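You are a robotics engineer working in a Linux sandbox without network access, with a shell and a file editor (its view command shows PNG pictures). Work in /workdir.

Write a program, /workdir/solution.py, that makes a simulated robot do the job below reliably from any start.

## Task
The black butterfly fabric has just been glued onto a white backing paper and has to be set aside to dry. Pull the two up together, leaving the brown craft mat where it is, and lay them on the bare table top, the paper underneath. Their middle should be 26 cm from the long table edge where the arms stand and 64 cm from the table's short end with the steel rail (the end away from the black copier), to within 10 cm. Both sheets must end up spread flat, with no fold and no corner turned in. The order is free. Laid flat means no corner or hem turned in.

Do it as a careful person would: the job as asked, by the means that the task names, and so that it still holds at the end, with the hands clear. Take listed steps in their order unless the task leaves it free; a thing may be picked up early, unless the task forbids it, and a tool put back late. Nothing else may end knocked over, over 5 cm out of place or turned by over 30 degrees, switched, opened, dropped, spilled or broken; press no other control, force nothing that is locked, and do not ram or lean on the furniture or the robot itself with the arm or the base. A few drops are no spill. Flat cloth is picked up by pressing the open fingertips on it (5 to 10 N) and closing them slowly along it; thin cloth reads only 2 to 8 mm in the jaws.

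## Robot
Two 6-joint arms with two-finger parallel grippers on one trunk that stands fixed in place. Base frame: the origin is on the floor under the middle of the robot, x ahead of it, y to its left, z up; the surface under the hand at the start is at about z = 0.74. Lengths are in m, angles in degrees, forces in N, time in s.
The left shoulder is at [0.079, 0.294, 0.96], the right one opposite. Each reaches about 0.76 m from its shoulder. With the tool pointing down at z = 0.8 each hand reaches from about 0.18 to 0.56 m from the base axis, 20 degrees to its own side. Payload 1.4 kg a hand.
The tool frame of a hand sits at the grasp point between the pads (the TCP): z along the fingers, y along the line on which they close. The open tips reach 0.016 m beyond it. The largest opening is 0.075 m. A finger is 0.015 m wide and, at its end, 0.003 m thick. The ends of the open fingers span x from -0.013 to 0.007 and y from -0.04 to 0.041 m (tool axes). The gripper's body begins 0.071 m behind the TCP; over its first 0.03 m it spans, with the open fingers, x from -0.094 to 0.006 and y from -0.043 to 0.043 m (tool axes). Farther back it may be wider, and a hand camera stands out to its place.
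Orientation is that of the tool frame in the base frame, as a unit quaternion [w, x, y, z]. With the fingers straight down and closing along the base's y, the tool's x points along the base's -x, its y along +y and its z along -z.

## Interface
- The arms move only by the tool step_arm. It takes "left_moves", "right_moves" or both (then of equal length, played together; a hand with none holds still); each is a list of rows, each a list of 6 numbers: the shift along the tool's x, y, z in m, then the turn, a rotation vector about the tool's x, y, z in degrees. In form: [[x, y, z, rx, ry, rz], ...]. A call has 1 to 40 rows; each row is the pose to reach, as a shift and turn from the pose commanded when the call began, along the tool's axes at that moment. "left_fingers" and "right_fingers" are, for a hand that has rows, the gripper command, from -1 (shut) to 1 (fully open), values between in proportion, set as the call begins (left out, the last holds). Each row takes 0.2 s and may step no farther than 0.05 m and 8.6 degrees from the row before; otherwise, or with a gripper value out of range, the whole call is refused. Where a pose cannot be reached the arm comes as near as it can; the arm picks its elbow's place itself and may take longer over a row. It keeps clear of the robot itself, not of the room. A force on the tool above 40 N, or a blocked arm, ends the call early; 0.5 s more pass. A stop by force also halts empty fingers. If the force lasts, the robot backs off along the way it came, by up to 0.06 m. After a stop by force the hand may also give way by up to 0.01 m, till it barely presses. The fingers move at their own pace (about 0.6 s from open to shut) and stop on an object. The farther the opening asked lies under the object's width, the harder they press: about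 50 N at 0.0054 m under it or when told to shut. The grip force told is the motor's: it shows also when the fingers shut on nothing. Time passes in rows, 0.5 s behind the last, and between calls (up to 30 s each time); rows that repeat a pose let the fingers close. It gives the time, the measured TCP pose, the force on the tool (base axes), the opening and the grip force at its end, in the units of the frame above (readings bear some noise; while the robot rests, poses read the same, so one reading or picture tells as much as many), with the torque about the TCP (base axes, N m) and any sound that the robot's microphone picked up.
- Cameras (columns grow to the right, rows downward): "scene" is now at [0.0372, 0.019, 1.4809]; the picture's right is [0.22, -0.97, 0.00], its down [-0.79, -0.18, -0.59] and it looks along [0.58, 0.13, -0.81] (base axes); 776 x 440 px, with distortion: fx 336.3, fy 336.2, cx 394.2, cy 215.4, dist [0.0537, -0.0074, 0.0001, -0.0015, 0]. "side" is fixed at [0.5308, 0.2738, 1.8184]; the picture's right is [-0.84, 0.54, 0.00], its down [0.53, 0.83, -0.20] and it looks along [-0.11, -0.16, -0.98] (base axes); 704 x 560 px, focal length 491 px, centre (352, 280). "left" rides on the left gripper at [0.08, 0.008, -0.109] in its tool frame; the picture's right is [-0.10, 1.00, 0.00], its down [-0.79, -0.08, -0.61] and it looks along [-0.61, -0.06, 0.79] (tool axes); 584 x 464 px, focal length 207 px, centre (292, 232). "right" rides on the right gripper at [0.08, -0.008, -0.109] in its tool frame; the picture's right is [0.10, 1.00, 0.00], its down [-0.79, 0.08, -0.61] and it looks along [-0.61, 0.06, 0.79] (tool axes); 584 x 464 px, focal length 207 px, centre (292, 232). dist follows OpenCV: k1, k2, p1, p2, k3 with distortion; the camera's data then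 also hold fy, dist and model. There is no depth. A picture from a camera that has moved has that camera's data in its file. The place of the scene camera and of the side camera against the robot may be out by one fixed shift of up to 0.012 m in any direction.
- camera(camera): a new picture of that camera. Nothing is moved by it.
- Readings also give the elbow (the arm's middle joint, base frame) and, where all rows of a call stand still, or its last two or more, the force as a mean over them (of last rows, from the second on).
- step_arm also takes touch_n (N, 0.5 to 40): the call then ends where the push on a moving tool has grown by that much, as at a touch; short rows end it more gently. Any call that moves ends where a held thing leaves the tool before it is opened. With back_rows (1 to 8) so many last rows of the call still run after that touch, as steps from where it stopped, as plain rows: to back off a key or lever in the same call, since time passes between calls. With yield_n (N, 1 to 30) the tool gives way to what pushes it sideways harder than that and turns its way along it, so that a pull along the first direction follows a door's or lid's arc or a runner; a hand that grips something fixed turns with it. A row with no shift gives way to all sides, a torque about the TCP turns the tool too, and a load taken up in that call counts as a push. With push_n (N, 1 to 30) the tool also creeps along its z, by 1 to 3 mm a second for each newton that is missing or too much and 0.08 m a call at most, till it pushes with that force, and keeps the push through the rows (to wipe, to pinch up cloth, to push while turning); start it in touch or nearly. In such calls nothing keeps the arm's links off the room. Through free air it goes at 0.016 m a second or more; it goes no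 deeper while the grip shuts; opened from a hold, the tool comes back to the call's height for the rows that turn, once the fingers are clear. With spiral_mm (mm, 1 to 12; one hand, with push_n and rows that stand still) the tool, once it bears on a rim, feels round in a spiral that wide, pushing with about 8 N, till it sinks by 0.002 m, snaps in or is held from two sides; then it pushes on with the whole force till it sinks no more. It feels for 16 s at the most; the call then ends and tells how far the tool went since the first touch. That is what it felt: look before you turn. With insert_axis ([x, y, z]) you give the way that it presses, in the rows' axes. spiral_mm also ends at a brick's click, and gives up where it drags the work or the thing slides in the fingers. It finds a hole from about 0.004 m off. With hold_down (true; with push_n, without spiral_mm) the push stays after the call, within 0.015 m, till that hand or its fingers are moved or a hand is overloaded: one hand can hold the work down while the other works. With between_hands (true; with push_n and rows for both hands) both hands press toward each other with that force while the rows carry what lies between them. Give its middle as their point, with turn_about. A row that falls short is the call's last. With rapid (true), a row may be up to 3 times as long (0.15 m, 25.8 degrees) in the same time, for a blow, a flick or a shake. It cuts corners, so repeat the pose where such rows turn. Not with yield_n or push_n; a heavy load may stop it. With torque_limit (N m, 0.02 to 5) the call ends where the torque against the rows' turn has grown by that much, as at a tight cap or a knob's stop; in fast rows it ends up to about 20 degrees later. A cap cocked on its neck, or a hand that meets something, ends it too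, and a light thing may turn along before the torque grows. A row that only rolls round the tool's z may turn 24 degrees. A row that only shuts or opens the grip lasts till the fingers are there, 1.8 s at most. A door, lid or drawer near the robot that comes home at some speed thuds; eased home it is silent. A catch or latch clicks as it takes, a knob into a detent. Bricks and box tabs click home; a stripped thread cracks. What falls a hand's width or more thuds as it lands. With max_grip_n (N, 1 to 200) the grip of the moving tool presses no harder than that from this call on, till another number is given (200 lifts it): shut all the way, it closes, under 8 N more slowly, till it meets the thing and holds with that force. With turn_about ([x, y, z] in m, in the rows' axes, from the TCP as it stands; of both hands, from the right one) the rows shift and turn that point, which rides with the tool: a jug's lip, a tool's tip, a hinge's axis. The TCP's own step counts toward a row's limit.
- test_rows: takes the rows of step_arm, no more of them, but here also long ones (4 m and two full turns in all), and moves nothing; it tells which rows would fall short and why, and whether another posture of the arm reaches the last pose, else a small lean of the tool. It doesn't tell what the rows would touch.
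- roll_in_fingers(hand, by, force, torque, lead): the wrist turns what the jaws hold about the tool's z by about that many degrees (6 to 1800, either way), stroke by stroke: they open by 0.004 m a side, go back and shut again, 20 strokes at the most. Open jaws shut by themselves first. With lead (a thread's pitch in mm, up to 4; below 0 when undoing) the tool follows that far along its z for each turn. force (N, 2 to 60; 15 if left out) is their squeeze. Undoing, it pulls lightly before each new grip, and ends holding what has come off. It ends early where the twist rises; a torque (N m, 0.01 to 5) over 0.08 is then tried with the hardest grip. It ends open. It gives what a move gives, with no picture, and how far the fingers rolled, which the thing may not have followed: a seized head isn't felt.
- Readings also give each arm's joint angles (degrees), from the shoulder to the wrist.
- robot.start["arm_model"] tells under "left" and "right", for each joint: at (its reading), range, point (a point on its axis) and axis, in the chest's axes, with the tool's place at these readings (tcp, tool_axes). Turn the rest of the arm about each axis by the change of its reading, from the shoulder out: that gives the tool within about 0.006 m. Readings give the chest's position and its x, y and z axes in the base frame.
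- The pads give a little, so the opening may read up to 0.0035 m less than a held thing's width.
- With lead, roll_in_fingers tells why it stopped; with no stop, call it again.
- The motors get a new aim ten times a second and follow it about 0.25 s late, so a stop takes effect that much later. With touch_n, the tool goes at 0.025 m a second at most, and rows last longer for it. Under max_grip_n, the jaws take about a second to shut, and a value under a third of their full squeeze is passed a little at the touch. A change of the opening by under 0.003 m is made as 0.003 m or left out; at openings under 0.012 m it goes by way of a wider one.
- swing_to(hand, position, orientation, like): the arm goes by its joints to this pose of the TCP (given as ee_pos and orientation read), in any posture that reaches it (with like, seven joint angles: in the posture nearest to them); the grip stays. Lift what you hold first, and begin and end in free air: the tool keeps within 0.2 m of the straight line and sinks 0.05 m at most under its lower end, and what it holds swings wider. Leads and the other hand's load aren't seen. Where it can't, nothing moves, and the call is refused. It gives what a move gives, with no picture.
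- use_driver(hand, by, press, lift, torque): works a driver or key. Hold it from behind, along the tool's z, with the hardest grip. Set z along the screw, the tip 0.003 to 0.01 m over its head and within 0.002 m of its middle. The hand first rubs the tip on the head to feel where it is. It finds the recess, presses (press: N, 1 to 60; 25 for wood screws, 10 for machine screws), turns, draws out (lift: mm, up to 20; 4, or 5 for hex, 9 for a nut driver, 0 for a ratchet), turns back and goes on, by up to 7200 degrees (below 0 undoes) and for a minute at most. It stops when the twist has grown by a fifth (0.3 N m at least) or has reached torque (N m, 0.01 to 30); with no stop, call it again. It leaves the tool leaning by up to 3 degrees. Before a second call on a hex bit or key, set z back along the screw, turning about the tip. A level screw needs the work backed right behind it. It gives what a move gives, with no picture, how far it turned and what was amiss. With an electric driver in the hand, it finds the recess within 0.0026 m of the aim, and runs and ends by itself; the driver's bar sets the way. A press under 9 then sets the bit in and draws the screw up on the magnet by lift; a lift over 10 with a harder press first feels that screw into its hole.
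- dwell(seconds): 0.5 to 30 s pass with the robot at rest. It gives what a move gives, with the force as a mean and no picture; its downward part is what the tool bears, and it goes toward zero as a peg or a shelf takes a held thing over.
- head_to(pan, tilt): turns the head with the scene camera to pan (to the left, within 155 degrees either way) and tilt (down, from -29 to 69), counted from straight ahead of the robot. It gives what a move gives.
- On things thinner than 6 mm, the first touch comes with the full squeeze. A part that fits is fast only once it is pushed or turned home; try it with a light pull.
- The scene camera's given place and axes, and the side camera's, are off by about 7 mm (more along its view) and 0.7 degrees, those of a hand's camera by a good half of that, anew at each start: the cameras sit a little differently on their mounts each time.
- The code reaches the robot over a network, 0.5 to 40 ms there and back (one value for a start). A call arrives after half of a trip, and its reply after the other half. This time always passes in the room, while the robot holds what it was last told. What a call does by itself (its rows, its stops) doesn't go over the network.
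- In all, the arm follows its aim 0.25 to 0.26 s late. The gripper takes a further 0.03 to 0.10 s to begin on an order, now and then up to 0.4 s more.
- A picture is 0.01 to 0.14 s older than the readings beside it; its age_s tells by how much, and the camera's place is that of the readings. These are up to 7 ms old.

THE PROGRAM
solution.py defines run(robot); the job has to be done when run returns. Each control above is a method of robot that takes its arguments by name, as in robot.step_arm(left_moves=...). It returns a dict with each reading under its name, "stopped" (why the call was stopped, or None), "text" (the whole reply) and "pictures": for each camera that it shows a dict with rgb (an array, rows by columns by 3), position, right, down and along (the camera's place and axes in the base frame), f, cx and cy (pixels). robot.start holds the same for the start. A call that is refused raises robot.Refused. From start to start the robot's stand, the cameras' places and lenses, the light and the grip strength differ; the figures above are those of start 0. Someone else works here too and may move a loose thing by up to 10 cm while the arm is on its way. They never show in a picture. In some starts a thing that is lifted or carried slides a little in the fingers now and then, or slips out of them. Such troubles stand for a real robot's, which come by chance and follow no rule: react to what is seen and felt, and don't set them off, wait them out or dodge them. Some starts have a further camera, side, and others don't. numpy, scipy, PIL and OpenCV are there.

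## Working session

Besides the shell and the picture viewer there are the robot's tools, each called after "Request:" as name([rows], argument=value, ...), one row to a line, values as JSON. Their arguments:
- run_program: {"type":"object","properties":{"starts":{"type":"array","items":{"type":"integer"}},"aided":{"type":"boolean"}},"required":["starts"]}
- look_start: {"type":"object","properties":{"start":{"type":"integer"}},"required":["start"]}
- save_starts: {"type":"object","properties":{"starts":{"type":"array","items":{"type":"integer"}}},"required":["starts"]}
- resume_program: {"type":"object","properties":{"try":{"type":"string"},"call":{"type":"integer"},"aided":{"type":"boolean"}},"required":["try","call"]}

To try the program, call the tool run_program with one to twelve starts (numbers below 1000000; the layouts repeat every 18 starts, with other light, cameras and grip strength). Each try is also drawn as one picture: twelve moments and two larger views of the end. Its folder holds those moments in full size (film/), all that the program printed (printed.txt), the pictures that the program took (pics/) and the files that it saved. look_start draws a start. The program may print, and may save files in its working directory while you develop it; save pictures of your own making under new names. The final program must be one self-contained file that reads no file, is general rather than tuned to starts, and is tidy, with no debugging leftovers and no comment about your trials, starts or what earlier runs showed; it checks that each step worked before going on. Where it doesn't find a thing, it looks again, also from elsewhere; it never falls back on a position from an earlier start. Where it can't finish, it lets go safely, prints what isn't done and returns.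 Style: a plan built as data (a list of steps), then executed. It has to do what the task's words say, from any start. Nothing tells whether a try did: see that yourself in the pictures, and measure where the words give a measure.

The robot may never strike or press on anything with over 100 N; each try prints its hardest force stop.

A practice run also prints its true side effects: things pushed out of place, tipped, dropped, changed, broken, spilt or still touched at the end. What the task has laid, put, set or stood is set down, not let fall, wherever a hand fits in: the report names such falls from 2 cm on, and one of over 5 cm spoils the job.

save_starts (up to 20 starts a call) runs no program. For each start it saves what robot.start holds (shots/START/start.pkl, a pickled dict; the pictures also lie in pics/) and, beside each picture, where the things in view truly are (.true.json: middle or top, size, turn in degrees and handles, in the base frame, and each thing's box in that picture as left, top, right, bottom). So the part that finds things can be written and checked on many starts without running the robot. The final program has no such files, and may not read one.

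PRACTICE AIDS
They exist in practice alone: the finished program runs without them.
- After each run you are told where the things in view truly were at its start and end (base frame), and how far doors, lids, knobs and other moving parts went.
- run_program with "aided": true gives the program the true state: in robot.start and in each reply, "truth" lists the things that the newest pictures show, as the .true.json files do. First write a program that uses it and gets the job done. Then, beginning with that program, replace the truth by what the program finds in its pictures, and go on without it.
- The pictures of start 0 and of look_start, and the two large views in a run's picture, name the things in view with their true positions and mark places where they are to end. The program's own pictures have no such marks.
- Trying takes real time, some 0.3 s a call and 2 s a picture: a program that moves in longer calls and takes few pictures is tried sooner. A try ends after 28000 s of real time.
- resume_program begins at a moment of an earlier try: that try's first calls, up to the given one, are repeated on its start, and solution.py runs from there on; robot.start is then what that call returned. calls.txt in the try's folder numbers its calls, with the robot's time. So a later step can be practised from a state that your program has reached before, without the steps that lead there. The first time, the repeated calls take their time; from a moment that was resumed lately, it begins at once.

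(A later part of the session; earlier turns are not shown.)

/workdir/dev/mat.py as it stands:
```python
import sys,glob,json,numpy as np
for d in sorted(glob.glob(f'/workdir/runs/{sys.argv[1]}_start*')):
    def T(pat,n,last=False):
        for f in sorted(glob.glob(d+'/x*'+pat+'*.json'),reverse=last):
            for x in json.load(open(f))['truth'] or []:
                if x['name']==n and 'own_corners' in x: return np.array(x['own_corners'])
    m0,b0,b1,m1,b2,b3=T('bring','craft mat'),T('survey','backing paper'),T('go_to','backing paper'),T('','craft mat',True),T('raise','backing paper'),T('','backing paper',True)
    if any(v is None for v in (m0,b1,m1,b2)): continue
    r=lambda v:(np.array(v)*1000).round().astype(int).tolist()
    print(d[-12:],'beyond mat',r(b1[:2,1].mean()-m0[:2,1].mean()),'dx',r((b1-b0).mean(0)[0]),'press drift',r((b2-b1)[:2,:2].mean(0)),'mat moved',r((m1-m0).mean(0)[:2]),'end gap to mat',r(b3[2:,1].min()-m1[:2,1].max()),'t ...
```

Request:
run_program(starts=[5,9,11,200,201,202,203,204], aided=true)

```text
start 5: the program ran to its end; ended at 70 s after 56 calls; force stops 0; side effects: none; picture: runs/021_start5/film.png
truly, at the start (base frame, m): backing paper middle [0.46, -0.216, 0.74], its own corners [[0.617, -0.042, 0.74], [0.303, -0.042, 0.74], [0.303, -0.39, 0.74], [0.617, -0.39, 0.74]], 100% lying open; craft table gluing end top [0.56, 0.26, 0.74], turned 180.0 degrees; butterfly fabric middle [0.46, -0.213, 0.741], its own corners [[0.617, -0.042, 0.741], [0.303, -0.042, 0.741], [0.303, -0.384, 0.741], [0.617, -0.384, 0.741]], 100% lying open; craft mat middle [0.488, -0.205, 0.74], its own corners [[0.673, 0.048, 0.74], [0.295, 0.042, 0.74], [0.303, -0.458, 0.74], [0.681, -0.452, 0.74]], 100% lying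 open
truly, at the end (base frame, m): backing paper middle [0.546, 0.246, 0.741], its own corners [[0.698, 0.424, 0.742], [0.385, 0.416, 0.74], [0.393, 0.068, 0.74], [0.707, 0.076, 0.74]], 100% lying open; craft table gluing end top [0.56, 0.26, 0.74], turned 180.0 degrees; butterfly fabric middle [0.546, 0.249, 0.741], its own corners [[0.698, 0.424, 0.743], [0.385, 0.416, 0.741], [0.393, 0.074, 0.741], [0.707, 0.082, 0.741]], 100% lying open; long acrylic block middle [0.36, -0.649, 0.746], turned -166.0 degrees; plastic spoon middle [0.462, -0.591, 0.746], turned 23.0 degrees; lace daisy middle [0.432, -0.65, 0.75], turned to 0.0 degrees (shut -100.0, open 100.0); lace daisy middle [0.422, -0.668, 0.75], turned to 0.0 degrees (shut -100.0, open 100.0); lace daisy middle [0.445, -0.634, 0.75], turned to 0.0 degrees (shut -100.0, open 100.0); lace daisy middle [0.416, -0.688, 0.75], turned to -0.0 degrees (shut -100.0, open 100.0); lace daisy middle [0.413, -0.708, 0.75], turned to -0.0 degrees (shut -100.0, open 100.0); lace daisy middle [0.412, -0.729, 0.75], turned to -0.0 degrees (shut -100.0, open 100.0); dabbing sponge middle [0.366, -0.771, 0.749]; square acrylic block middle [0.498, -0.586, 0.744], turned -153.0 degrees; lace daisy middle [0.413, -0.75, 0.75], turned to -0.0 degrees (shut -100.0, open 100.0); stop button middle [0.358, -0.892, 0.907], slid to -0.0 (shut 0.0, open 0.002); copy button middle [0.397, -0.883, 0.902], slid to -0.0 (shut 0.0, open 0.002)
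truly, parts that move: lace daisy turns from -100 (shut) to 100 (open) degrees: 0 at the start, 0 to 0 on the way, 0 at the end; lace daisy turns from -100 (shut) to 100 (open) degrees: 0 at the start, 0 to 0 on the way, 0 at the end; lace daisy turns from -100 (shut) to 100 (open) degrees: 0 at the start, 0 to 0 on the way, 0 at the end; lace daisy turns from -100 (shut) to 100 (open) degrees: -0 at the start, -0 to -0 on the way, -0 at the end; lace daisy turns from -100 (shut) to 100 (open) degrees: -0 at the start, -0 to -0 on the way, -0 at the end; lace daisy turns from -100 (shut) to 100 (open) degrees: -0 at the start, -0 to -0 on the way, -0 at the end; lace daisy turns from -100 (shut) to 100 (open) degrees: -0 at the start, -0 to -0 on the way, -0 at the end; lace daisy turns from -100 (shut) to 100 (open) degrees: -0 at the start, -0 to -0 on the way, -0 at the end
Done, 2 cm from the spot.

start 9: the program ran to its end; ended at 95 s after 80 calls; force stops 0; side effects: none; picture: runs/021_start9/film.png
truly, at the start (base frame, m): backing paper middle [0.41, -0.216, 0.74], its own corners [[0.567, -0.042, 0.74], [0.253, -0.042, 0.74], [0.253, -0.39, 0.74], [0.567, -0.39, 0.74]], 100% lying open; craft table gluing end top [0.51, 0.26, 0.74], turned 180.0 degrees; butterfly fabric middle [0.41, -0.213, 0.741], its own corners [[0.567, -0.042, 0.741], [0.253, -0.042, 0.741], [0.253, -0.384, 0.741], [0.567, -0.384, 0.741]], 100% lying open; craft mat middle [0.438, -0.205, 0.74], its own corners [[0.623, 0.048, 0.74], [0.245, 0.042, 0.74], [0.253, -0.458, 0.74], [0.631, -0.452, 0.74]], 100% lying open
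truly, at the end (base frame, m): backing paper middle [0.533, 0.258, 0.741], its own corners [[0.68, 0.44, 0.742], [0.367, 0.424, 0.741], [0.385, 0.076, 0.74], [0.699, 0.093, 0.74]], 100% lying open; craft table gluing end top [0.51, 0.26, 0.74], turned 180.0 degrees; butterfly fabric middle [0.533, 0.261, 0.741], its own corners [[0.68, 0.44, 0.743], [0.367, 0.424, 0.741], [0.385, 0.082, 0.741], [0.699, 0.099, 0.741]], 100% lying open; long acrylic block middle [0.31, -0.649, 0.746], turned -166.0 degrees; plastic spoon middle [0.412, -0.591, 0.746], turned 23.0 degrees; lace daisy middle [0.382, -0.65, 0.75], turned to 0.0 degrees (shut -100.0, open 100.0); lace daisy middle [0.395, -0.634, 0.75], turned to 0.0 degrees (shut -100.0, open 100.0); lace daisy middle [0.372, -0.668, 0.75], turned to 0.0 degrees (shut -100.0, open 100.0); lace daisy middle [0.366, -0.688, 0.75], turned to -0.0 degrees (shut -100.0, open 100.0); lace daisy middle [0.363, -0.708, 0.75], turned to -0.0 degrees (shut -100.0, open 100.0); square acrylic block middle [0.448, -0.586, 0.744], turned -153.0 degrees; lace daisy middle [0.362, -0.729, 0.75], turned to -0.0 degrees (shut -100.0, open 100.0); dabbing sponge middle [0.316, -0.771, 0.749]; lace daisy middle [0.363, -0.75, 0.75], turned to -0.0 degrees (shut -100.0, open 100.0); craft stick middle [0.454, -0.684, 0.741], turned 118.0 degrees; measuring spoon middle [0.535, -0.567, 0.747], turned -39.0 degrees
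truly, parts that move: lace daisy turns from -100 (shut) to 100 (open) degrees: 0 at the start, 0 to 0 on the way, 0 at the end; lace daisy turns from -100 (shut) to 100 (open) degrees: -0 at the start, -0 to -0 on the way, -0 at the end; lace daisy turns from -100 (shut) to 100 (open) degrees: 0 at the start, 0 to 0 on the way, 0 at the end; lace daisy turns from -100 (shut) to 100 (open) degrees: 0 at the start, 0 to 0 on the way, 0 at the end; lace daisy turns from -100 (shut) to 100 (open) degrees: 0 at the start, 0 to 0 on the way, 0 at the end; lace daisy turns from -100 (shut) to 100 (open) degrees: -0 at the start, -0 to -0 on the way, -0 at the end; copy button slides from 0 (shut) to 2 (open) mm: -0 at the start, -0 to -0 on the way, -0 at the end; lace daisy turns from -100 (shut) to 100 (open) degrees: -0 at the start, -0 to -0 on the way, -0 at the end
Could not arch the edge: injected.
Done, 2 cm from the spot.

start 11: the program ran to its end; ended at 73 s after 60 calls; force stops 0; side effects: none; picture: runs/021_start11/film.png
truly, at the start (base frame, m): backing paper middle [0.46, -0.216, 0.74], its own corners [[0.617, -0.042, 0.74], [0.303, -0.042, 0.74], [0.303, -0.39, 0.74], [0.617, -0.39, 0.74]], 100% lying open; craft table gluing end top [0.56, 0.26, 0.74], turned 180.0 degrees; butterfly fabric middle [0.46, -0.213, 0.741], its own corners [[0.617, -0.042, 0.741], [0.303, -0.042, 0.741], [0.303, -0.384, 0.741], [0.617, -0.384, 0.741]], 100% lying open; craft mat middle [0.488, -0.205, 0.74], its own corners [[0.673, 0.048, 0.74], [0.295, 0.042, 0.74], [0.303, -0.458, 0.74], [0.681, -0.452, 0.74]], 100% lying open
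truly, at the end (base frame, m): backing paper middle [0.572, 0.28, 0.741], its own corners [[0.713, 0.468, 0.74], [0.4, 0.439, 0.74], [0.432, 0.093, 0.74], [0.745, 0.122, 0.74]], 100% lying open; craft table gluing end top [0.56, 0.26, 0.74], turned 180.0 degrees; butterfly fabric middle [0.572, 0.283, 0.741], its own corners [[0.713, 0.468, 0.741], [0.4, 0.439, 0.741], [0.431, 0.099, 0.741], [0.744, 0.127, 0.741]], 100% lying open; long acrylic block middle [0.36, -0.649, 0.746], turned -166.0 degrees; plastic spoon middle [0.462, -0.591, 0.746], turned 23.0 degrees; lace daisy middle [0.432, -0.65, 0.75], turned to 0.0 degrees (shut -100.0, open 100.0); lace daisy middle [0.445, -0.634, 0.75], turned to 0.0 degrees (shut -100.0, open 100.0); lace daisy middle [0.422, -0.668, 0.75], turned to 0.0 degrees (shut -100.0, open 100.0); lace daisy middle [0.416, -0.688, 0.75], turned to -0.0 degrees (shut -100.0, open 100.0); lace daisy middle [0.413, -0.708, 0.75], turned to -0.0 degrees (shut -100.0, open 100.0); square acrylic block middle [0.498, -0.586, 0.744], turned -153.0 degrees; lace daisy middle [0.412, -0.729, 0.75], turned to -0.0 degrees (shut -100.0, open 100.0); dabbing sponge middle [0.366, -0.771, 0.749]; lace daisy middle [0.413, -0.75, 0.75], turned to -0.0 degrees (shut -100.0, open 100.0); craft stick middle [0.504, -0.684, 0.741], turned 118.0 degrees; reset button middle [0.428, -0.862, 0.89], slid to -0.0 (shut 0.0, open 0.002)
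truly, parts that move: lace daisy turns from -100 (shut) to 100 (open) degrees: 0 at the start, 0 to 0 on the way, 0 at the end; lace daisy turns from -100 (shut) to 100 (open) degrees: 0 at the start, 0 to 0 on the way, 0 at the end; lace daisy turns from -100 (shut) to 100 (open) degrees: 0 at the start, 0 to 0 on the way, 0 at the end; lace daisy turns from -100 (shut) to 100 (open) degrees: -0 at the start, -0 to -0 on the way, -0 at the end; lace daisy turns from -100 (shut) to 100 (open) degrees: -0 at the start, -0 to -0 on the way, -0 at the end; lace daisy turns from -100 (shut) to 100 (open) degrees: -0 at the start, -0 to -0 on the way, -0 at the end; lace daisy turns from -100 (shut) to 100 (open) degrees: -0 at the start, -0 to -0 on the way, -0 at the end; lace daisy turns from -100 (shut) to 100 (open) degrees: -0 at the start, -0 to -0 on the way, -0 at the end
Done, 2 cm from the spot.

start 200: the program ran to its end; ended at 65 s after 52 calls; force stops 0; side effects: none; picture: runs/021_start200/film.png
truly, at the start (base frame, m): backing paper middle [0.46, -0.216, 0.74], its own corners [[0.617, -0.042, 0.74], [0.303, -0.042, 0.74], [0.303, -0.39, 0.74], [0.617, -0.39, 0.74]], 100% lying open; craft table gluing end top [0.56, 0.26, 0.74], turned 180.0 degrees; butterfly fabric middle [0.46, -0.213, 0.741], its own corners [[0.617, -0.042, 0.741], [0.303, -0.042, 0.741], [0.303, -0.384, 0.741], [0.617, -0.384, 0.741]], 100% lying open; craft mat middle [0.488, -0.205, 0.74], its own corners [[0.673, 0.048, 0.74], [0.295, 0.042, 0.74], [0.303, -0.458, 0.74], [0.681, -0.452, 0.74]], 100% lying open
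truly, at the end (base frame, m): backing paper middle [0.514, 0.255, 0.74], its own corners [[0.667, 0.433, 0.74], [0.353, 0.425, 0.74], [0.362, 0.077, 0.74], [0.676, 0.086, 0.74]], 100% lying open; craft table gluing end top [0.56, 0.26, 0.74], turned 180.0 degrees; butterfly fabric middle [0.514, 0.258, 0.741], its own corners [[0.667, 0.433, 0.741], [0.353, 0.425, 0.741], [0.362, 0.083, 0.741], [0.676, 0.091, 0.741]], 100% lying open; long acrylic block middle [0.36, -0.649, 0.746], turned -166.0 degrees; plastic spoon middle [0.462, -0.591, 0.746], turned 23.0 degrees; lace daisy middle [0.432, -0.65, 0.75], turned to 0.0 degrees (shut -100.0, open 100.0); lace daisy middle [0.422, -0.668, 0.75], turned to 0.0 degrees (shut -100.0, open 100.0); lace daisy middle [0.445, -0.634, 0.75], turned to 0.0 degrees (shut -100.0, open 100.0); lace daisy middle [0.416, -0.688, 0.75], turned to -0.0 degrees (shut -100.0, open 100.0); lace daisy middle [0.413, -0.708, 0.75], turned to -0.0 degrees (shut -100.0, open 100.0); lace daisy middle [0.412, -0.729, 0.75], turned to -0.0 degrees (shut -100.0, open 100.0); square acrylic block middle [0.498, -0.586, 0.744], turned -153.0 degrees; dabbing sponge middle [0.366, -0.771, 0.749]; lace daisy middle [0.413, -0.75, 0.75], turned to -0.0 degrees (shut -100.0, open 100.0); stop button middle [0.358, -0.892, 0.907], slid to -0.0 (shut 0.0, open 0.002); craft stick middle [0.504, -0.684, 0.741], turned 118.0 degrees
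truly, parts that move: lace daisy turns from -100 (shut) to 100 (open) degrees: 0 at the start, 0 to 0 on the way, 0 at the end; lace daisy turns from -100 (shut) to 100 (open) degrees: 0 at the start, 0 to 0 on the way, 0 at the end; lace daisy turns from -100 (shut) to 100 (open) degrees: 0 at the start, 0 to 0 on the way, 0 at the end; stop button slides from 0 (shut) to 2 (open) mm: -0 at the start, -0 to -0 on the way, -0 at the end; copy button slides from 0 (shut) to 2 (open) mm: -0 at the start, -0 to -0 on the way, -0 at the end; lace daisy turns from -100 (shut) to 100 (open) degrees: -0 at the start, -0 to -0 on the way, -0 at the end; lace daisy turns from -100 (shut) to 100 (open) degrees: -0 at the start, -0 to -0 on the way, -0 at the end; lace daisy turns from -100 (shut) to 100 (open) degrees: -0 at the start, -0 to -0 on the way, -0 at the end
Done, 5 cm from the spot.

start 201: the program ran to its end; ended at 66 s after 53 calls; force stops 0; side effects: none; picture: runs/021_start201/film.png
truly, at the start (base frame, m): backing paper middle [0.41, -0.216, 0.74], its own corners [[0.567, -0.042, 0.74], [0.253, -0.042, 0.74], [0.253, -0.39, 0.74], [0.567, -0.39, 0.74]], 100% lying open; craft table gluing end top [0.51, 0.26, 0.74], turned 180.0 degrees; butterfly fabric middle [0.41, -0.213, 0.741], its own corners [[0.567, -0.042, 0.741], [0.253, -0.042, 0.741], [0.253, -0.384, 0.741], [0.567, -0.384, 0.741]], 100% lying open; craft mat middle [0.438, -0.205, 0.74], its own corners [[0.623, 0.048, 0.74], [0.245, 0.042, 0.74], [0.253, -0.458, 0.74], [0.631, -0.452, 0.74]], 100% lying open
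truly, at the end (base frame, m): backing paper middle [0.517, 0.371, 0.747], its own corners [[0.659, 0.554, 0.767], [0.347, 0.528, 0.767], [0.375, 0.186, 0.74], [0.688, 0.212, 0.74]], 100% lying open; craft table gluing end top [0.51, 0.26, 0.74], turned 180.0 degrees; butterfly fabric middle [0.517, 0.374, 0.747], its own corners [[0.659, 0.554, 0.767], [0.347, 0.528, 0.767], [0.375, 0.192, 0.741], [0.687, 0.217, 0.741]], 100% lying open; long acrylic block middle [0.31, -0.649, 0.746], turned -166.0 degrees; plastic spoon middle [0.412, -0.591, 0.746], turned 23.0 degrees; lace daisy middle [0.382, -0.65, 0.75], turned to 0.0 degrees (shut -100.0, open 100.0); lace daisy middle [0.395, -0.634, 0.75], turned to 0.0 degrees (shut -100.0, open 100.0); lace daisy middle [0.372, -0.668, 0.75], turned to 0.0 degrees (shut -100.0, open 100.0); lace daisy middle [0.366, -0.688, 0.75], turned to -0.0 degrees (shut -100.0, open 100.0); lace daisy middle [0.363, -0.708, 0.75], turned to -0.0 degrees (shut -100.0, open 100.0); square acrylic block middle [0.448, -0.586, 0.744], turned -153.0 degrees; lace daisy middle [0.362, -0.729, 0.75], turned to -0.0 degrees (shut -100.0, open 100.0); dabbing sponge middle [0.316, -0.771, 0.749]; lace daisy middle [0.363, -0.75, 0.75], turned to -0.0 degrees (shut -100.0, open 100.0); lace daisy middle [0.371, -0.768, 0.75], turned to -0.0 degrees (shut -100.0, open 100.0); craft stick middle [0.454, -0.684, 0.741], turned 118.0 degrees
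truly, parts that move: lace daisy turns from -100 (shut) to 100 (open) degrees: -0 at the start, -0 to -0 on the way, -0 at the end; lace daisy turns from -100 (shut) to 100 (open) degrees: -0 at the start, -0 to -0 on the way, -0 at the end; lace daisy turns from -100 (shut) to 100 (open) degrees: -0 at the start, -0 to -0 on the way, -0 at the end; lace daisy turns from -100 (shut) to 100 (open) degrees: -0 at the start, -0 to -0 on the way, -0 at the end; lace daisy turns from -100 (shut) to 100 (open) degrees: 0 at the start, 0 to 0 on the way, 0 at the end; lace daisy turns from -100 (shut) to 100 (open) degrees: 0 at the start, 0 to 0 on the way, 0 at the end; lace daisy turns from -100 (shut) to 100 (open) degrees: 0 at the start, 0 to 0 on the way, 0 at the end; lace daisy turns from -100 (shut) to 100 (open) degrees: 0 at the start, 0 to 0 on the way, 0 at the end
Not done: a corner does not seem to lie flat.

start 202: the program ran to its end; ended at 65 s after 52 calls; force stops 0; side effects: none; picture: runs/021_start202/film.png
truly, at the start (base frame, m): backing paper middle [0.46, -0.266, 0.74], its own corners [[0.617, -0.092, 0.74], [0.303, -0.092, 0.74], [0.303, -0.44, 0.74], [0.617, -0.44, 0.74]], 100% lying open; craft table gluing end top [0.56, 0.21, 0.74], turned 180.0 degrees; butterfly fabric middle [0.46, -0.263, 0.741], its own corners [[0.617, -0.092, 0.741], [0.303, -0.092, 0.741], [0.303, -0.434, 0.741], [0.617, -0.434, 0.741]], 100% lying open; craft mat middle [0.488, -0.255, 0.74], its own corners [[0.673, -0.002, 0.74], [0.295, -0.008, 0.74], [0.303, -0.508, 0.74], [0.681, -0.502, 0.74]], 100% lying open
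truly, at the end (base frame, m): backing paper middle [0.5, 0.206, 0.74], its own corners [[0.655, 0.381, 0.74], [0.341, 0.378, 0.74], [0.344, 0.03, 0.74], [0.658, 0.033, 0.74]], 100% lying open; craft table gluing end top [0.56, 0.21, 0.74], turned 180.0 degrees; butterfly fabric middle [0.499, 0.208, 0.741], its own corners [[0.655, 0.381, 0.741], [0.341, 0.378, 0.741], [0.344, 0.036, 0.741], [0.658, 0.039, 0.741]], 100% lying open; long acrylic block middle [0.36, -0.699, 0.746], turned -166.0 degrees; plastic spoon middle [0.462, -0.641, 0.746], turned 23.0 degrees; lace daisy middle [0.432, -0.7, 0.75], turned to 0.0 degrees (shut -100.0, open 100.0); lace daisy middle [0.445, -0.684, 0.75], turned to 0.0 degrees (shut -100.0, open 100.0); lace daisy middle [0.422, -0.718, 0.75], turned to 0.0 degrees (shut -100.0, open 100.0); lace daisy middle [0.416, -0.738, 0.75], turned to -0.0 degrees (shut -100.0, open 100.0); square acrylic block middle [0.498, -0.636, 0.744], turned -153.0 degrees; lace daisy middle [0.413, -0.758, 0.75], turned to -0.0 degrees (shut -100.0, open 100.0); lace daisy middle [0.412, -0.779, 0.75], turned to -0.0 degrees (shut -100.0, open 100.0); dabbing sponge middle [0.366, -0.821, 0.749]; lace daisy middle [0.413, -0.8, 0.75], turned to -0.0 degrees (shut -100.0, open 100.0)
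truly, parts that move: lace daisy turns from -100 (shut) to 100 (open) degrees: 0 at the start, 0 to 0 on the way, 0 at the end; lace daisy turns from -100 (shut) to 100 (open) degrees: 0 at the start, 0 to 0 on the way, 0 at the end; lace daisy turns from -100 (shut) to 100 (open) degrees: 0 at the start, 0 to 0 on the way, 0 at the end; lace daisy turns from -100 (shut) to 100 (open) degrees: -0 at the start, -0 to -0 on the way, -0 at the end; lace daisy turns from -100 (shut) to 100 (open) degrees: -0 at the start, -0 to -0 on the way, -0 at the end; lace daisy turns from -100 (shut) to 100 (open) degrees: -0 at the start, -0 to -0 on the way, -0 at the end; lace daisy turns from -100 (shut) to 100 (open) degrees: 0 at the start, 0 to 0 on the way, 0 at the end; lace daisy turns from -100 (shut) to 100 (open) degrees: 0 at the start, 0 to 0 on the way, 0 at the end
Done, 6 cm from the spot.

start 203: the program ran to its end; ended at 72 s after 58 calls; force stops 0; side effects: none; picture: runs/021_start203/film.png
truly, at the start (base frame, m): backing paper middle [0.46, -0.216, 0.74], its own corners [[0.617, -0.042, 0.74], [0.303, -0.042, 0.74], [0.303, -0.39, 0.74], [0.617, -0.39, 0.74]], 100% lying open; craft table gluing end top [0.56, 0.26, 0.74], turned 180.0 degrees; butterfly fabric middle [0.46, -0.213, 0.741], its own corners [[0.617, -0.042, 0.741], [0.303, -0.042, 0.741], [0.303, -0.384, 0.741], [0.617, -0.384, 0.741]], 100% lying open; craft mat middle [0.488, -0.205, 0.74], its own corners [[0.673, 0.048, 0.74], [0.295, 0.042, 0.74], [0.303, -0.458, 0.74], [0.681, -0.452, 0.74]], 100% lying open
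truly, at the end (base frame, m): backing paper middle [0.567, 0.261, 0.74], its own corners [[0.707, 0.448, 0.74], [0.395, 0.419, 0.74], [0.427, 0.073, 0.74], [0.74, 0.102, 0.74]], 100% lying open; craft table gluing end top [0.56, 0.26, 0.74], turned 180.0 degrees; butterfly fabric middle [0.567, 0.264, 0.741], its own corners [[0.707, 0.448, 0.741], [0.395, 0.419, 0.741], [0.426, 0.079, 0.741], [0.739, 0.108, 0.741]], 100% lying open; long acrylic block middle [0.36, -0.649, 0.746], turned -166.0 degrees; plastic spoon middle [0.462, -0.591, 0.746], turned 23.0 degrees; lace daisy middle [0.432, -0.65, 0.75], turned to 0.0 degrees (shut -100.0, open 100.0); lace daisy middle [0.422, -0.668, 0.75], turned to 0.0 degrees (shut -100.0, open 100.0); lace daisy middle [0.445, -0.634, 0.75], turned to 0.0 degrees (shut -100.0, open 100.0); lace daisy middle [0.416, -0.688, 0.75], turned to -0.0 degrees (shut -100.0, open 100.0); lace daisy middle [0.413, -0.708, 0.75], turned to -0.0 degrees (shut -100.0, open 100.0); lace daisy middle [0.412, -0.729, 0.75], turned to -0.0 degrees (shut -100.0, open 100.0); dabbing sponge middle [0.366, -0.771, 0.749]; square acrylic block middle [0.498, -0.586, 0.744], turned -153.0 degrees; lace daisy middle [0.413, -0.75, 0.75], turned to -0.0 degrees (shut -100.0, open 100.0); stop button middle [0.358, -0.892, 0.907], slid to -0.0 (shut 0.0, open 0.002); copy button middle [0.397, -0.883, 0.902], slid to -0.0 (shut 0.0, open 0.002)
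truly, parts that move: lace daisy turns from -100 (shut) to 100 (open) degrees: 0 at the start, 0 to 0 on the way, 0 at the end; lace daisy turns from -100 (shut) to 100 (open) degrees: 0 at the start, 0 to 0 on the way, 0 at the end; lace daisy turns from -100 (shut) to 100 (open) degrees: 0 at the start, 0 to 0 on the way, 0 at the end; lace daisy turns from -100 (shut) to 100 (open) degrees: 0 at the start, 0 to 0 on the way, 0 at the end; lace daisy turns from -100 (shut) to 100 (open) degrees: -0 at the start, -0 to -0 on the way, -0 at the end; lace daisy turns from -100 (shut) to 100 (open) degrees: -0 at the start, -0 to -0 on the way, -0 at the end; lace daisy turns from -100 (shut) to 100 (open) degrees: -0 at the start, -0 to -0 on the way, -0 at the end; lace daisy turns from -100 (shut) to 100 (open) degrees: -0 at the start, -0 to -0 on the way, -0 at the end
Done, 1 cm from the spot.

start 204: the program ran to its end; ended at 145 s after 127 calls; force stops 0; side effects: none; picture: runs/021_start204/film.png
truly, at the start (base frame, m): backing paper middle [0.41, -0.216, 0.74], its own corners [[0.567, -0.042, 0.74], [0.253, -0.042, 0.74], [0.253, -0.39, 0.74], [0.567, -0.39, 0.74]], 100% lying open; craft table gluing end top [0.51, 0.26, 0.74], turned 180.0 degrees; butterfly fabric middle [0.41, -0.213, 0.741], its own corners [[0.567, -0.042, 0.741], [0.253, -0.042, 0.741], [0.253, -0.384, 0.741], [0.567, -0.384, 0.741]], 100% lying open; craft mat middle [0.438, -0.205, 0.74], its own corners [[0.623, 0.048, 0.74], [0.245, 0.042, 0.74], [0.253, -0.458, 0.74], [0.631, -0.452, 0.74]], 100% lying open
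truly, at the end (base frame, m): backing paper middle [0.509, 0.255, 0.741], its own corners [[0.67, 0.425, 0.741], [0.357, 0.433, 0.745], [0.348, 0.085, 0.74], [0.662, 0.078, 0.74]], 100% lying open; craft table gluing end top [0.51, 0.26, 0.74], turned 180.0 degrees; butterfly fabric middle [0.51, 0.258, 0.741], its own corners [[0.67, 0.425, 0.741], [0.357, 0.432, 0.745], [0.349, 0.091, 0.741], [0.662, 0.083, 0.741]], 100% lying open; long acrylic block middle [0.31, -0.649, 0.746], turned -166.0 degrees; plastic spoon middle [0.412, -0.591, 0.746], turned 23.0 degrees; lace daisy middle [0.382, -0.65, 0.75], turned to 0.0 degrees (shut -100.0, open 100.0); lace daisy middle [0.395, -0.634, 0.75], turned to 0.0 degrees (shut -100.0, open 100.0); lace daisy middle [0.372, -0.668, 0.75], turned to 0.0 degrees (shut -100.0, open 100.0); lace daisy middle [0.366, -0.688, 0.75], turned to -0.0 degrees (shut -100.0, open 100.0); lace daisy middle [0.363, -0.708, 0.75], turned to -0.0 degrees (shut -100.0, open 100.0); square acrylic block middle [0.448, -0.586, 0.744], turned -153.0 degrees; lace daisy middle [0.362, -0.729, 0.75], turned to -0.0 degrees (shut -100.0, open 100.0); dabbing sponge middle [0.316, -0.771, 0.749]; stop button middle [0.308, -0.892, 0.907], slid to -0.0 (shut 0.0, open 0.002); craft stick middle [0.454, -0.684, 0.741], turned 118.0 degrees; reset button middle [0.378, -0.862, 0.89], slid to -0.0 (shut 0.0, open 0.002)
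truly, parts that move: lace daisy turns from -100 (shut) to 100 (open) degrees: 0 at the start, 0 to 0 on the way, 0 at the end; lace daisy turns from -100 (shut) to 100 (open) degrees: -0 at the start, -0 to -0 on the way, -0 at the end; lace daisy turns from -100 (shut) to 100 (open) degrees: 0 at the start, 0 to 0 on the way, 0 at the end; lace daisy turns from -100 (shut) to 100 (open) degrees: 0 at the start, 0 to 0 on the way, 0 at the end; lace daisy turns from -100 (shut) to 100 (open) degrees: -0 at the start, -0 to -0 on the way, -0 at the end; lace daisy turns from -100 (shut) to 100 (open) degrees: -0 at the start, -0 to -0 on the way, -0 at the end; minus button slides from 0 (shut) to 2 (open) mm: -0 at the start, -0 to -0 on the way, -0 at the end; lace daisy turns from -100 (shut) to 100 (open) degrees: -0 at the start, -0 to -0 on the way, -0 at the end
Could not arch the edge: the edge did not arch.
Could not arch the edge: the edge did not arch.
Done, 1 cm from the spot.
```

```bash
cd /workdir; python dev/summ.py 021 | cut -c1-520; python dev/mat.py 021; grep -H "> survey" runs/021_start20*/log.txt | sed 's/runs.021_//; s/.log.txt//' ; python - <<'E'
from PIL import Image
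M=Image.new('RGB',(1552,880))
for i,(s,n) in enumerate([(201,'x00'),(201,'x01'),(202,'x00'),(200,'x00')]):
    M.paste(Image.open(f'/workdir/runs/021_start{s}/{n}_survey_scene.png'),(776*(i%2),440*(i//2)))
M.save('/tmp/m.png')
E
```

```text
021_start5 start 5 go_to_:0 go_to_:0 raise_:0 raise_:10 <h11> slip_f:10 <h11> slip_f:10 <h12> ^slip_:14 w=0.0016 droppe:96[90,92] ^pull_:272[272,264]@(0.534,0.088,-2) ^lay_d:46[42,31]@(0.547,0.246,-0) put_ri:9[2,0]
021_start9 start 9 go_to_:0 go_to_:0 raise_:0 raise_:11 <h13> !!raise_hump injected ^back_:0 go_to_:0 go_to_:0 raise_:0 raise_:13 <h15> slip_f:13 <h15> slip_f:13 <h14> ^slip_:19 w=0.0018 ^pull_:281[276,274]@(0.524,0.086,6) ^lay_d:61[59,44]@(0.533,0.256,2) put_ri:11[2,1]
021_start11 start 11 go_to_:0 go_to_:0 raise_:0 raise_:11 <h13> slip_f:12 <h13> slip_f:12 <h15> ^slip_:17 w=0.0016 ^pull_:275[269,250]@(0.557,0.111,-1) ^lay_d:63[63,36]@(0.575,0.279,1) put_ri:8
021_start200 start -1 go_to_:0 go_to_:0 raise_:0 raise_:15 <h16> slip_f:15 <h16> slip_f:15 <h17> ^slip_:16 w=0.0016 ^pull_:278[277,247]@(0.505,0.077,-11) ^lay_d:70[70,29]@(0.514,0.251,-2) put_ri:1
021_start201 start -1 go_to_:0 go_to_:0 raise_:0 raise_:11[2,0] <h11> slip_f:11[2,0] <h10> slip_f:11[2,0] <h10> ^slip_:14 w=0.0018 ^pull_:284[284,262]@(0.519,0.196,-1) ^lay_d:199[199,170]@(0.525,0.321,2) put_ri:28[27,27]
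021_start202 start -1 go_to_:0 go_to_:0 raise_:0 raise_:14 <h15> slip_f:14 <h16> slip_f:14 <h14> ^slip_:15 w=0.0016 ^pull_:282[282,236]@(0.510,0.040,-9) ^lay_d:53[53,27]@(0.500,0.202,-2) put_ri:0
021_start203 start -1 go_to_:0 go_to_:0 raise_:0 raise_:13 <h15> slip_f:13 <h13> slip_f:13 <h13> ^slip_:17 w=0.0016 ^pull_:278[270,262]@(0.555,0.085,-1) ^lay_d:63[50,52]@(0.570,0.262,3) put_ri:8
021_start204 start -1 go_to_:0 go_to_:0 raise_:0 raise_:0 <h1> raise_:0 <h1> !!raise_hump the edge did not arch ^back_:0 go_to_:0 go_to_:0 raise_:0 raise_:0 <h1> raise_:3 <h4> !!raise_hump the edge did not arch ^back_:0 go_to_:0 go_to_:0 raise_:0 raise_:11 <h11> slip_f:11 <h11> slip_f:11 <h11> ^slip_:14 w=0.0017 ^pull_:274[244,261]@(0.498,0.105,-9) ^lay_d:58[47,49]@(0.511,0.257,-3) put_ri:11[1,5]
/021_start11 beyond mat 90 dx 3 press drift [28, 19] mat moved [4, -2] end gap to mat 50 to rack 15
021_start200 beyond mat 93 dx 3 press drift [8, 13] mat moved [5, -2] end gap to mat 33 to rack 50
021_start201 beyond mat 87 dx 2 press drift [8, 17] mat moved [2, -1] end gap to mat 140 to rack -71
021_start202 beyond mat 104 dx 3 press drift [16, 14] mat moved [1, 0] end gap to mat 32 to rack 52
021_start203 beyond mat 91 dx 1 press drift [11, 17] mat moved [6, -2] end gap to mat 28 to rack 35
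021_start204 beyond mat 87 dx 8 press drift [12, 22] mat moved [4, -2] end gap to mat 34 to rack 50
s/021_start5 beyond mat 93 dx 8 press drift [7, 10] mat moved [7, -2] end gap to mat 25 to rack 59
s/021_start9 beyond mat 91 dx 9 press drift [17, 19] mat moved [3, -1] end gap to mat 31 to rack 43
start200:  > survey sheets [ 0.462 -0.227] -0.7 0.308x0.335 mat [ 0.489 -0.217] 0.8 0.376x0.496 spot [0.566 0.248 0.74 ] goal [0.564 0.242] -0.5 0.308x0.335
start201:  > survey sheets [ 0.429 -0.212] -1.7 0.313x0.339 mat [ 0.455 -0.204] 0.0 0.384x0.498 spot [0.535 0.366 0.74 ] goal [0.537 0.365] -1.0 0.313x0.339
start202:  > survey sheets [ 0.477 -0.277] -1.0 0.320x0.344 mat [ 0.503 -0.27 ] 0.0 0.390x0.510 spot [0.579 0.233 0.74 ] goal [0.577 0.202] -1.0 0.320x0.344
start203:  > survey sheets [ 0.455 -0.221] 0.0 0.312x0.340 mat [ 0.483 -0.213] 1.1 0.378x0.504 spot [0.552 0.252 0.74 ] goal [0.553 0.252] 0.0 0.312x0.340
start204:  > survey sheets [ 0.403 -0.208] 0.3 0.309x0.337 mat [ 0.428 -0.199] 1.3 0.375x0.496 spot [0.5  0.26 0.74] goal [0.499 0.261] 0.0 0.309x0.337
start204:  > survey sheets [ 0.411 -0.013] -6.2 0.309x0.337 mat [ 0.432 -0.201] 0.0 0.369x0.498 spot [0.5  0.26 0.74] goal [0.499 0.261] 0.0 0.309x0.337
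start204:  > survey sheets [0.415 0.009] -10.2 0.309x0.337 mat [ 0.431 -0.201] 0.0 0.372x0.498 spot [0.5  0.26 0.74] goal [0.499 0.261] 0.0 0.309x0.337
```

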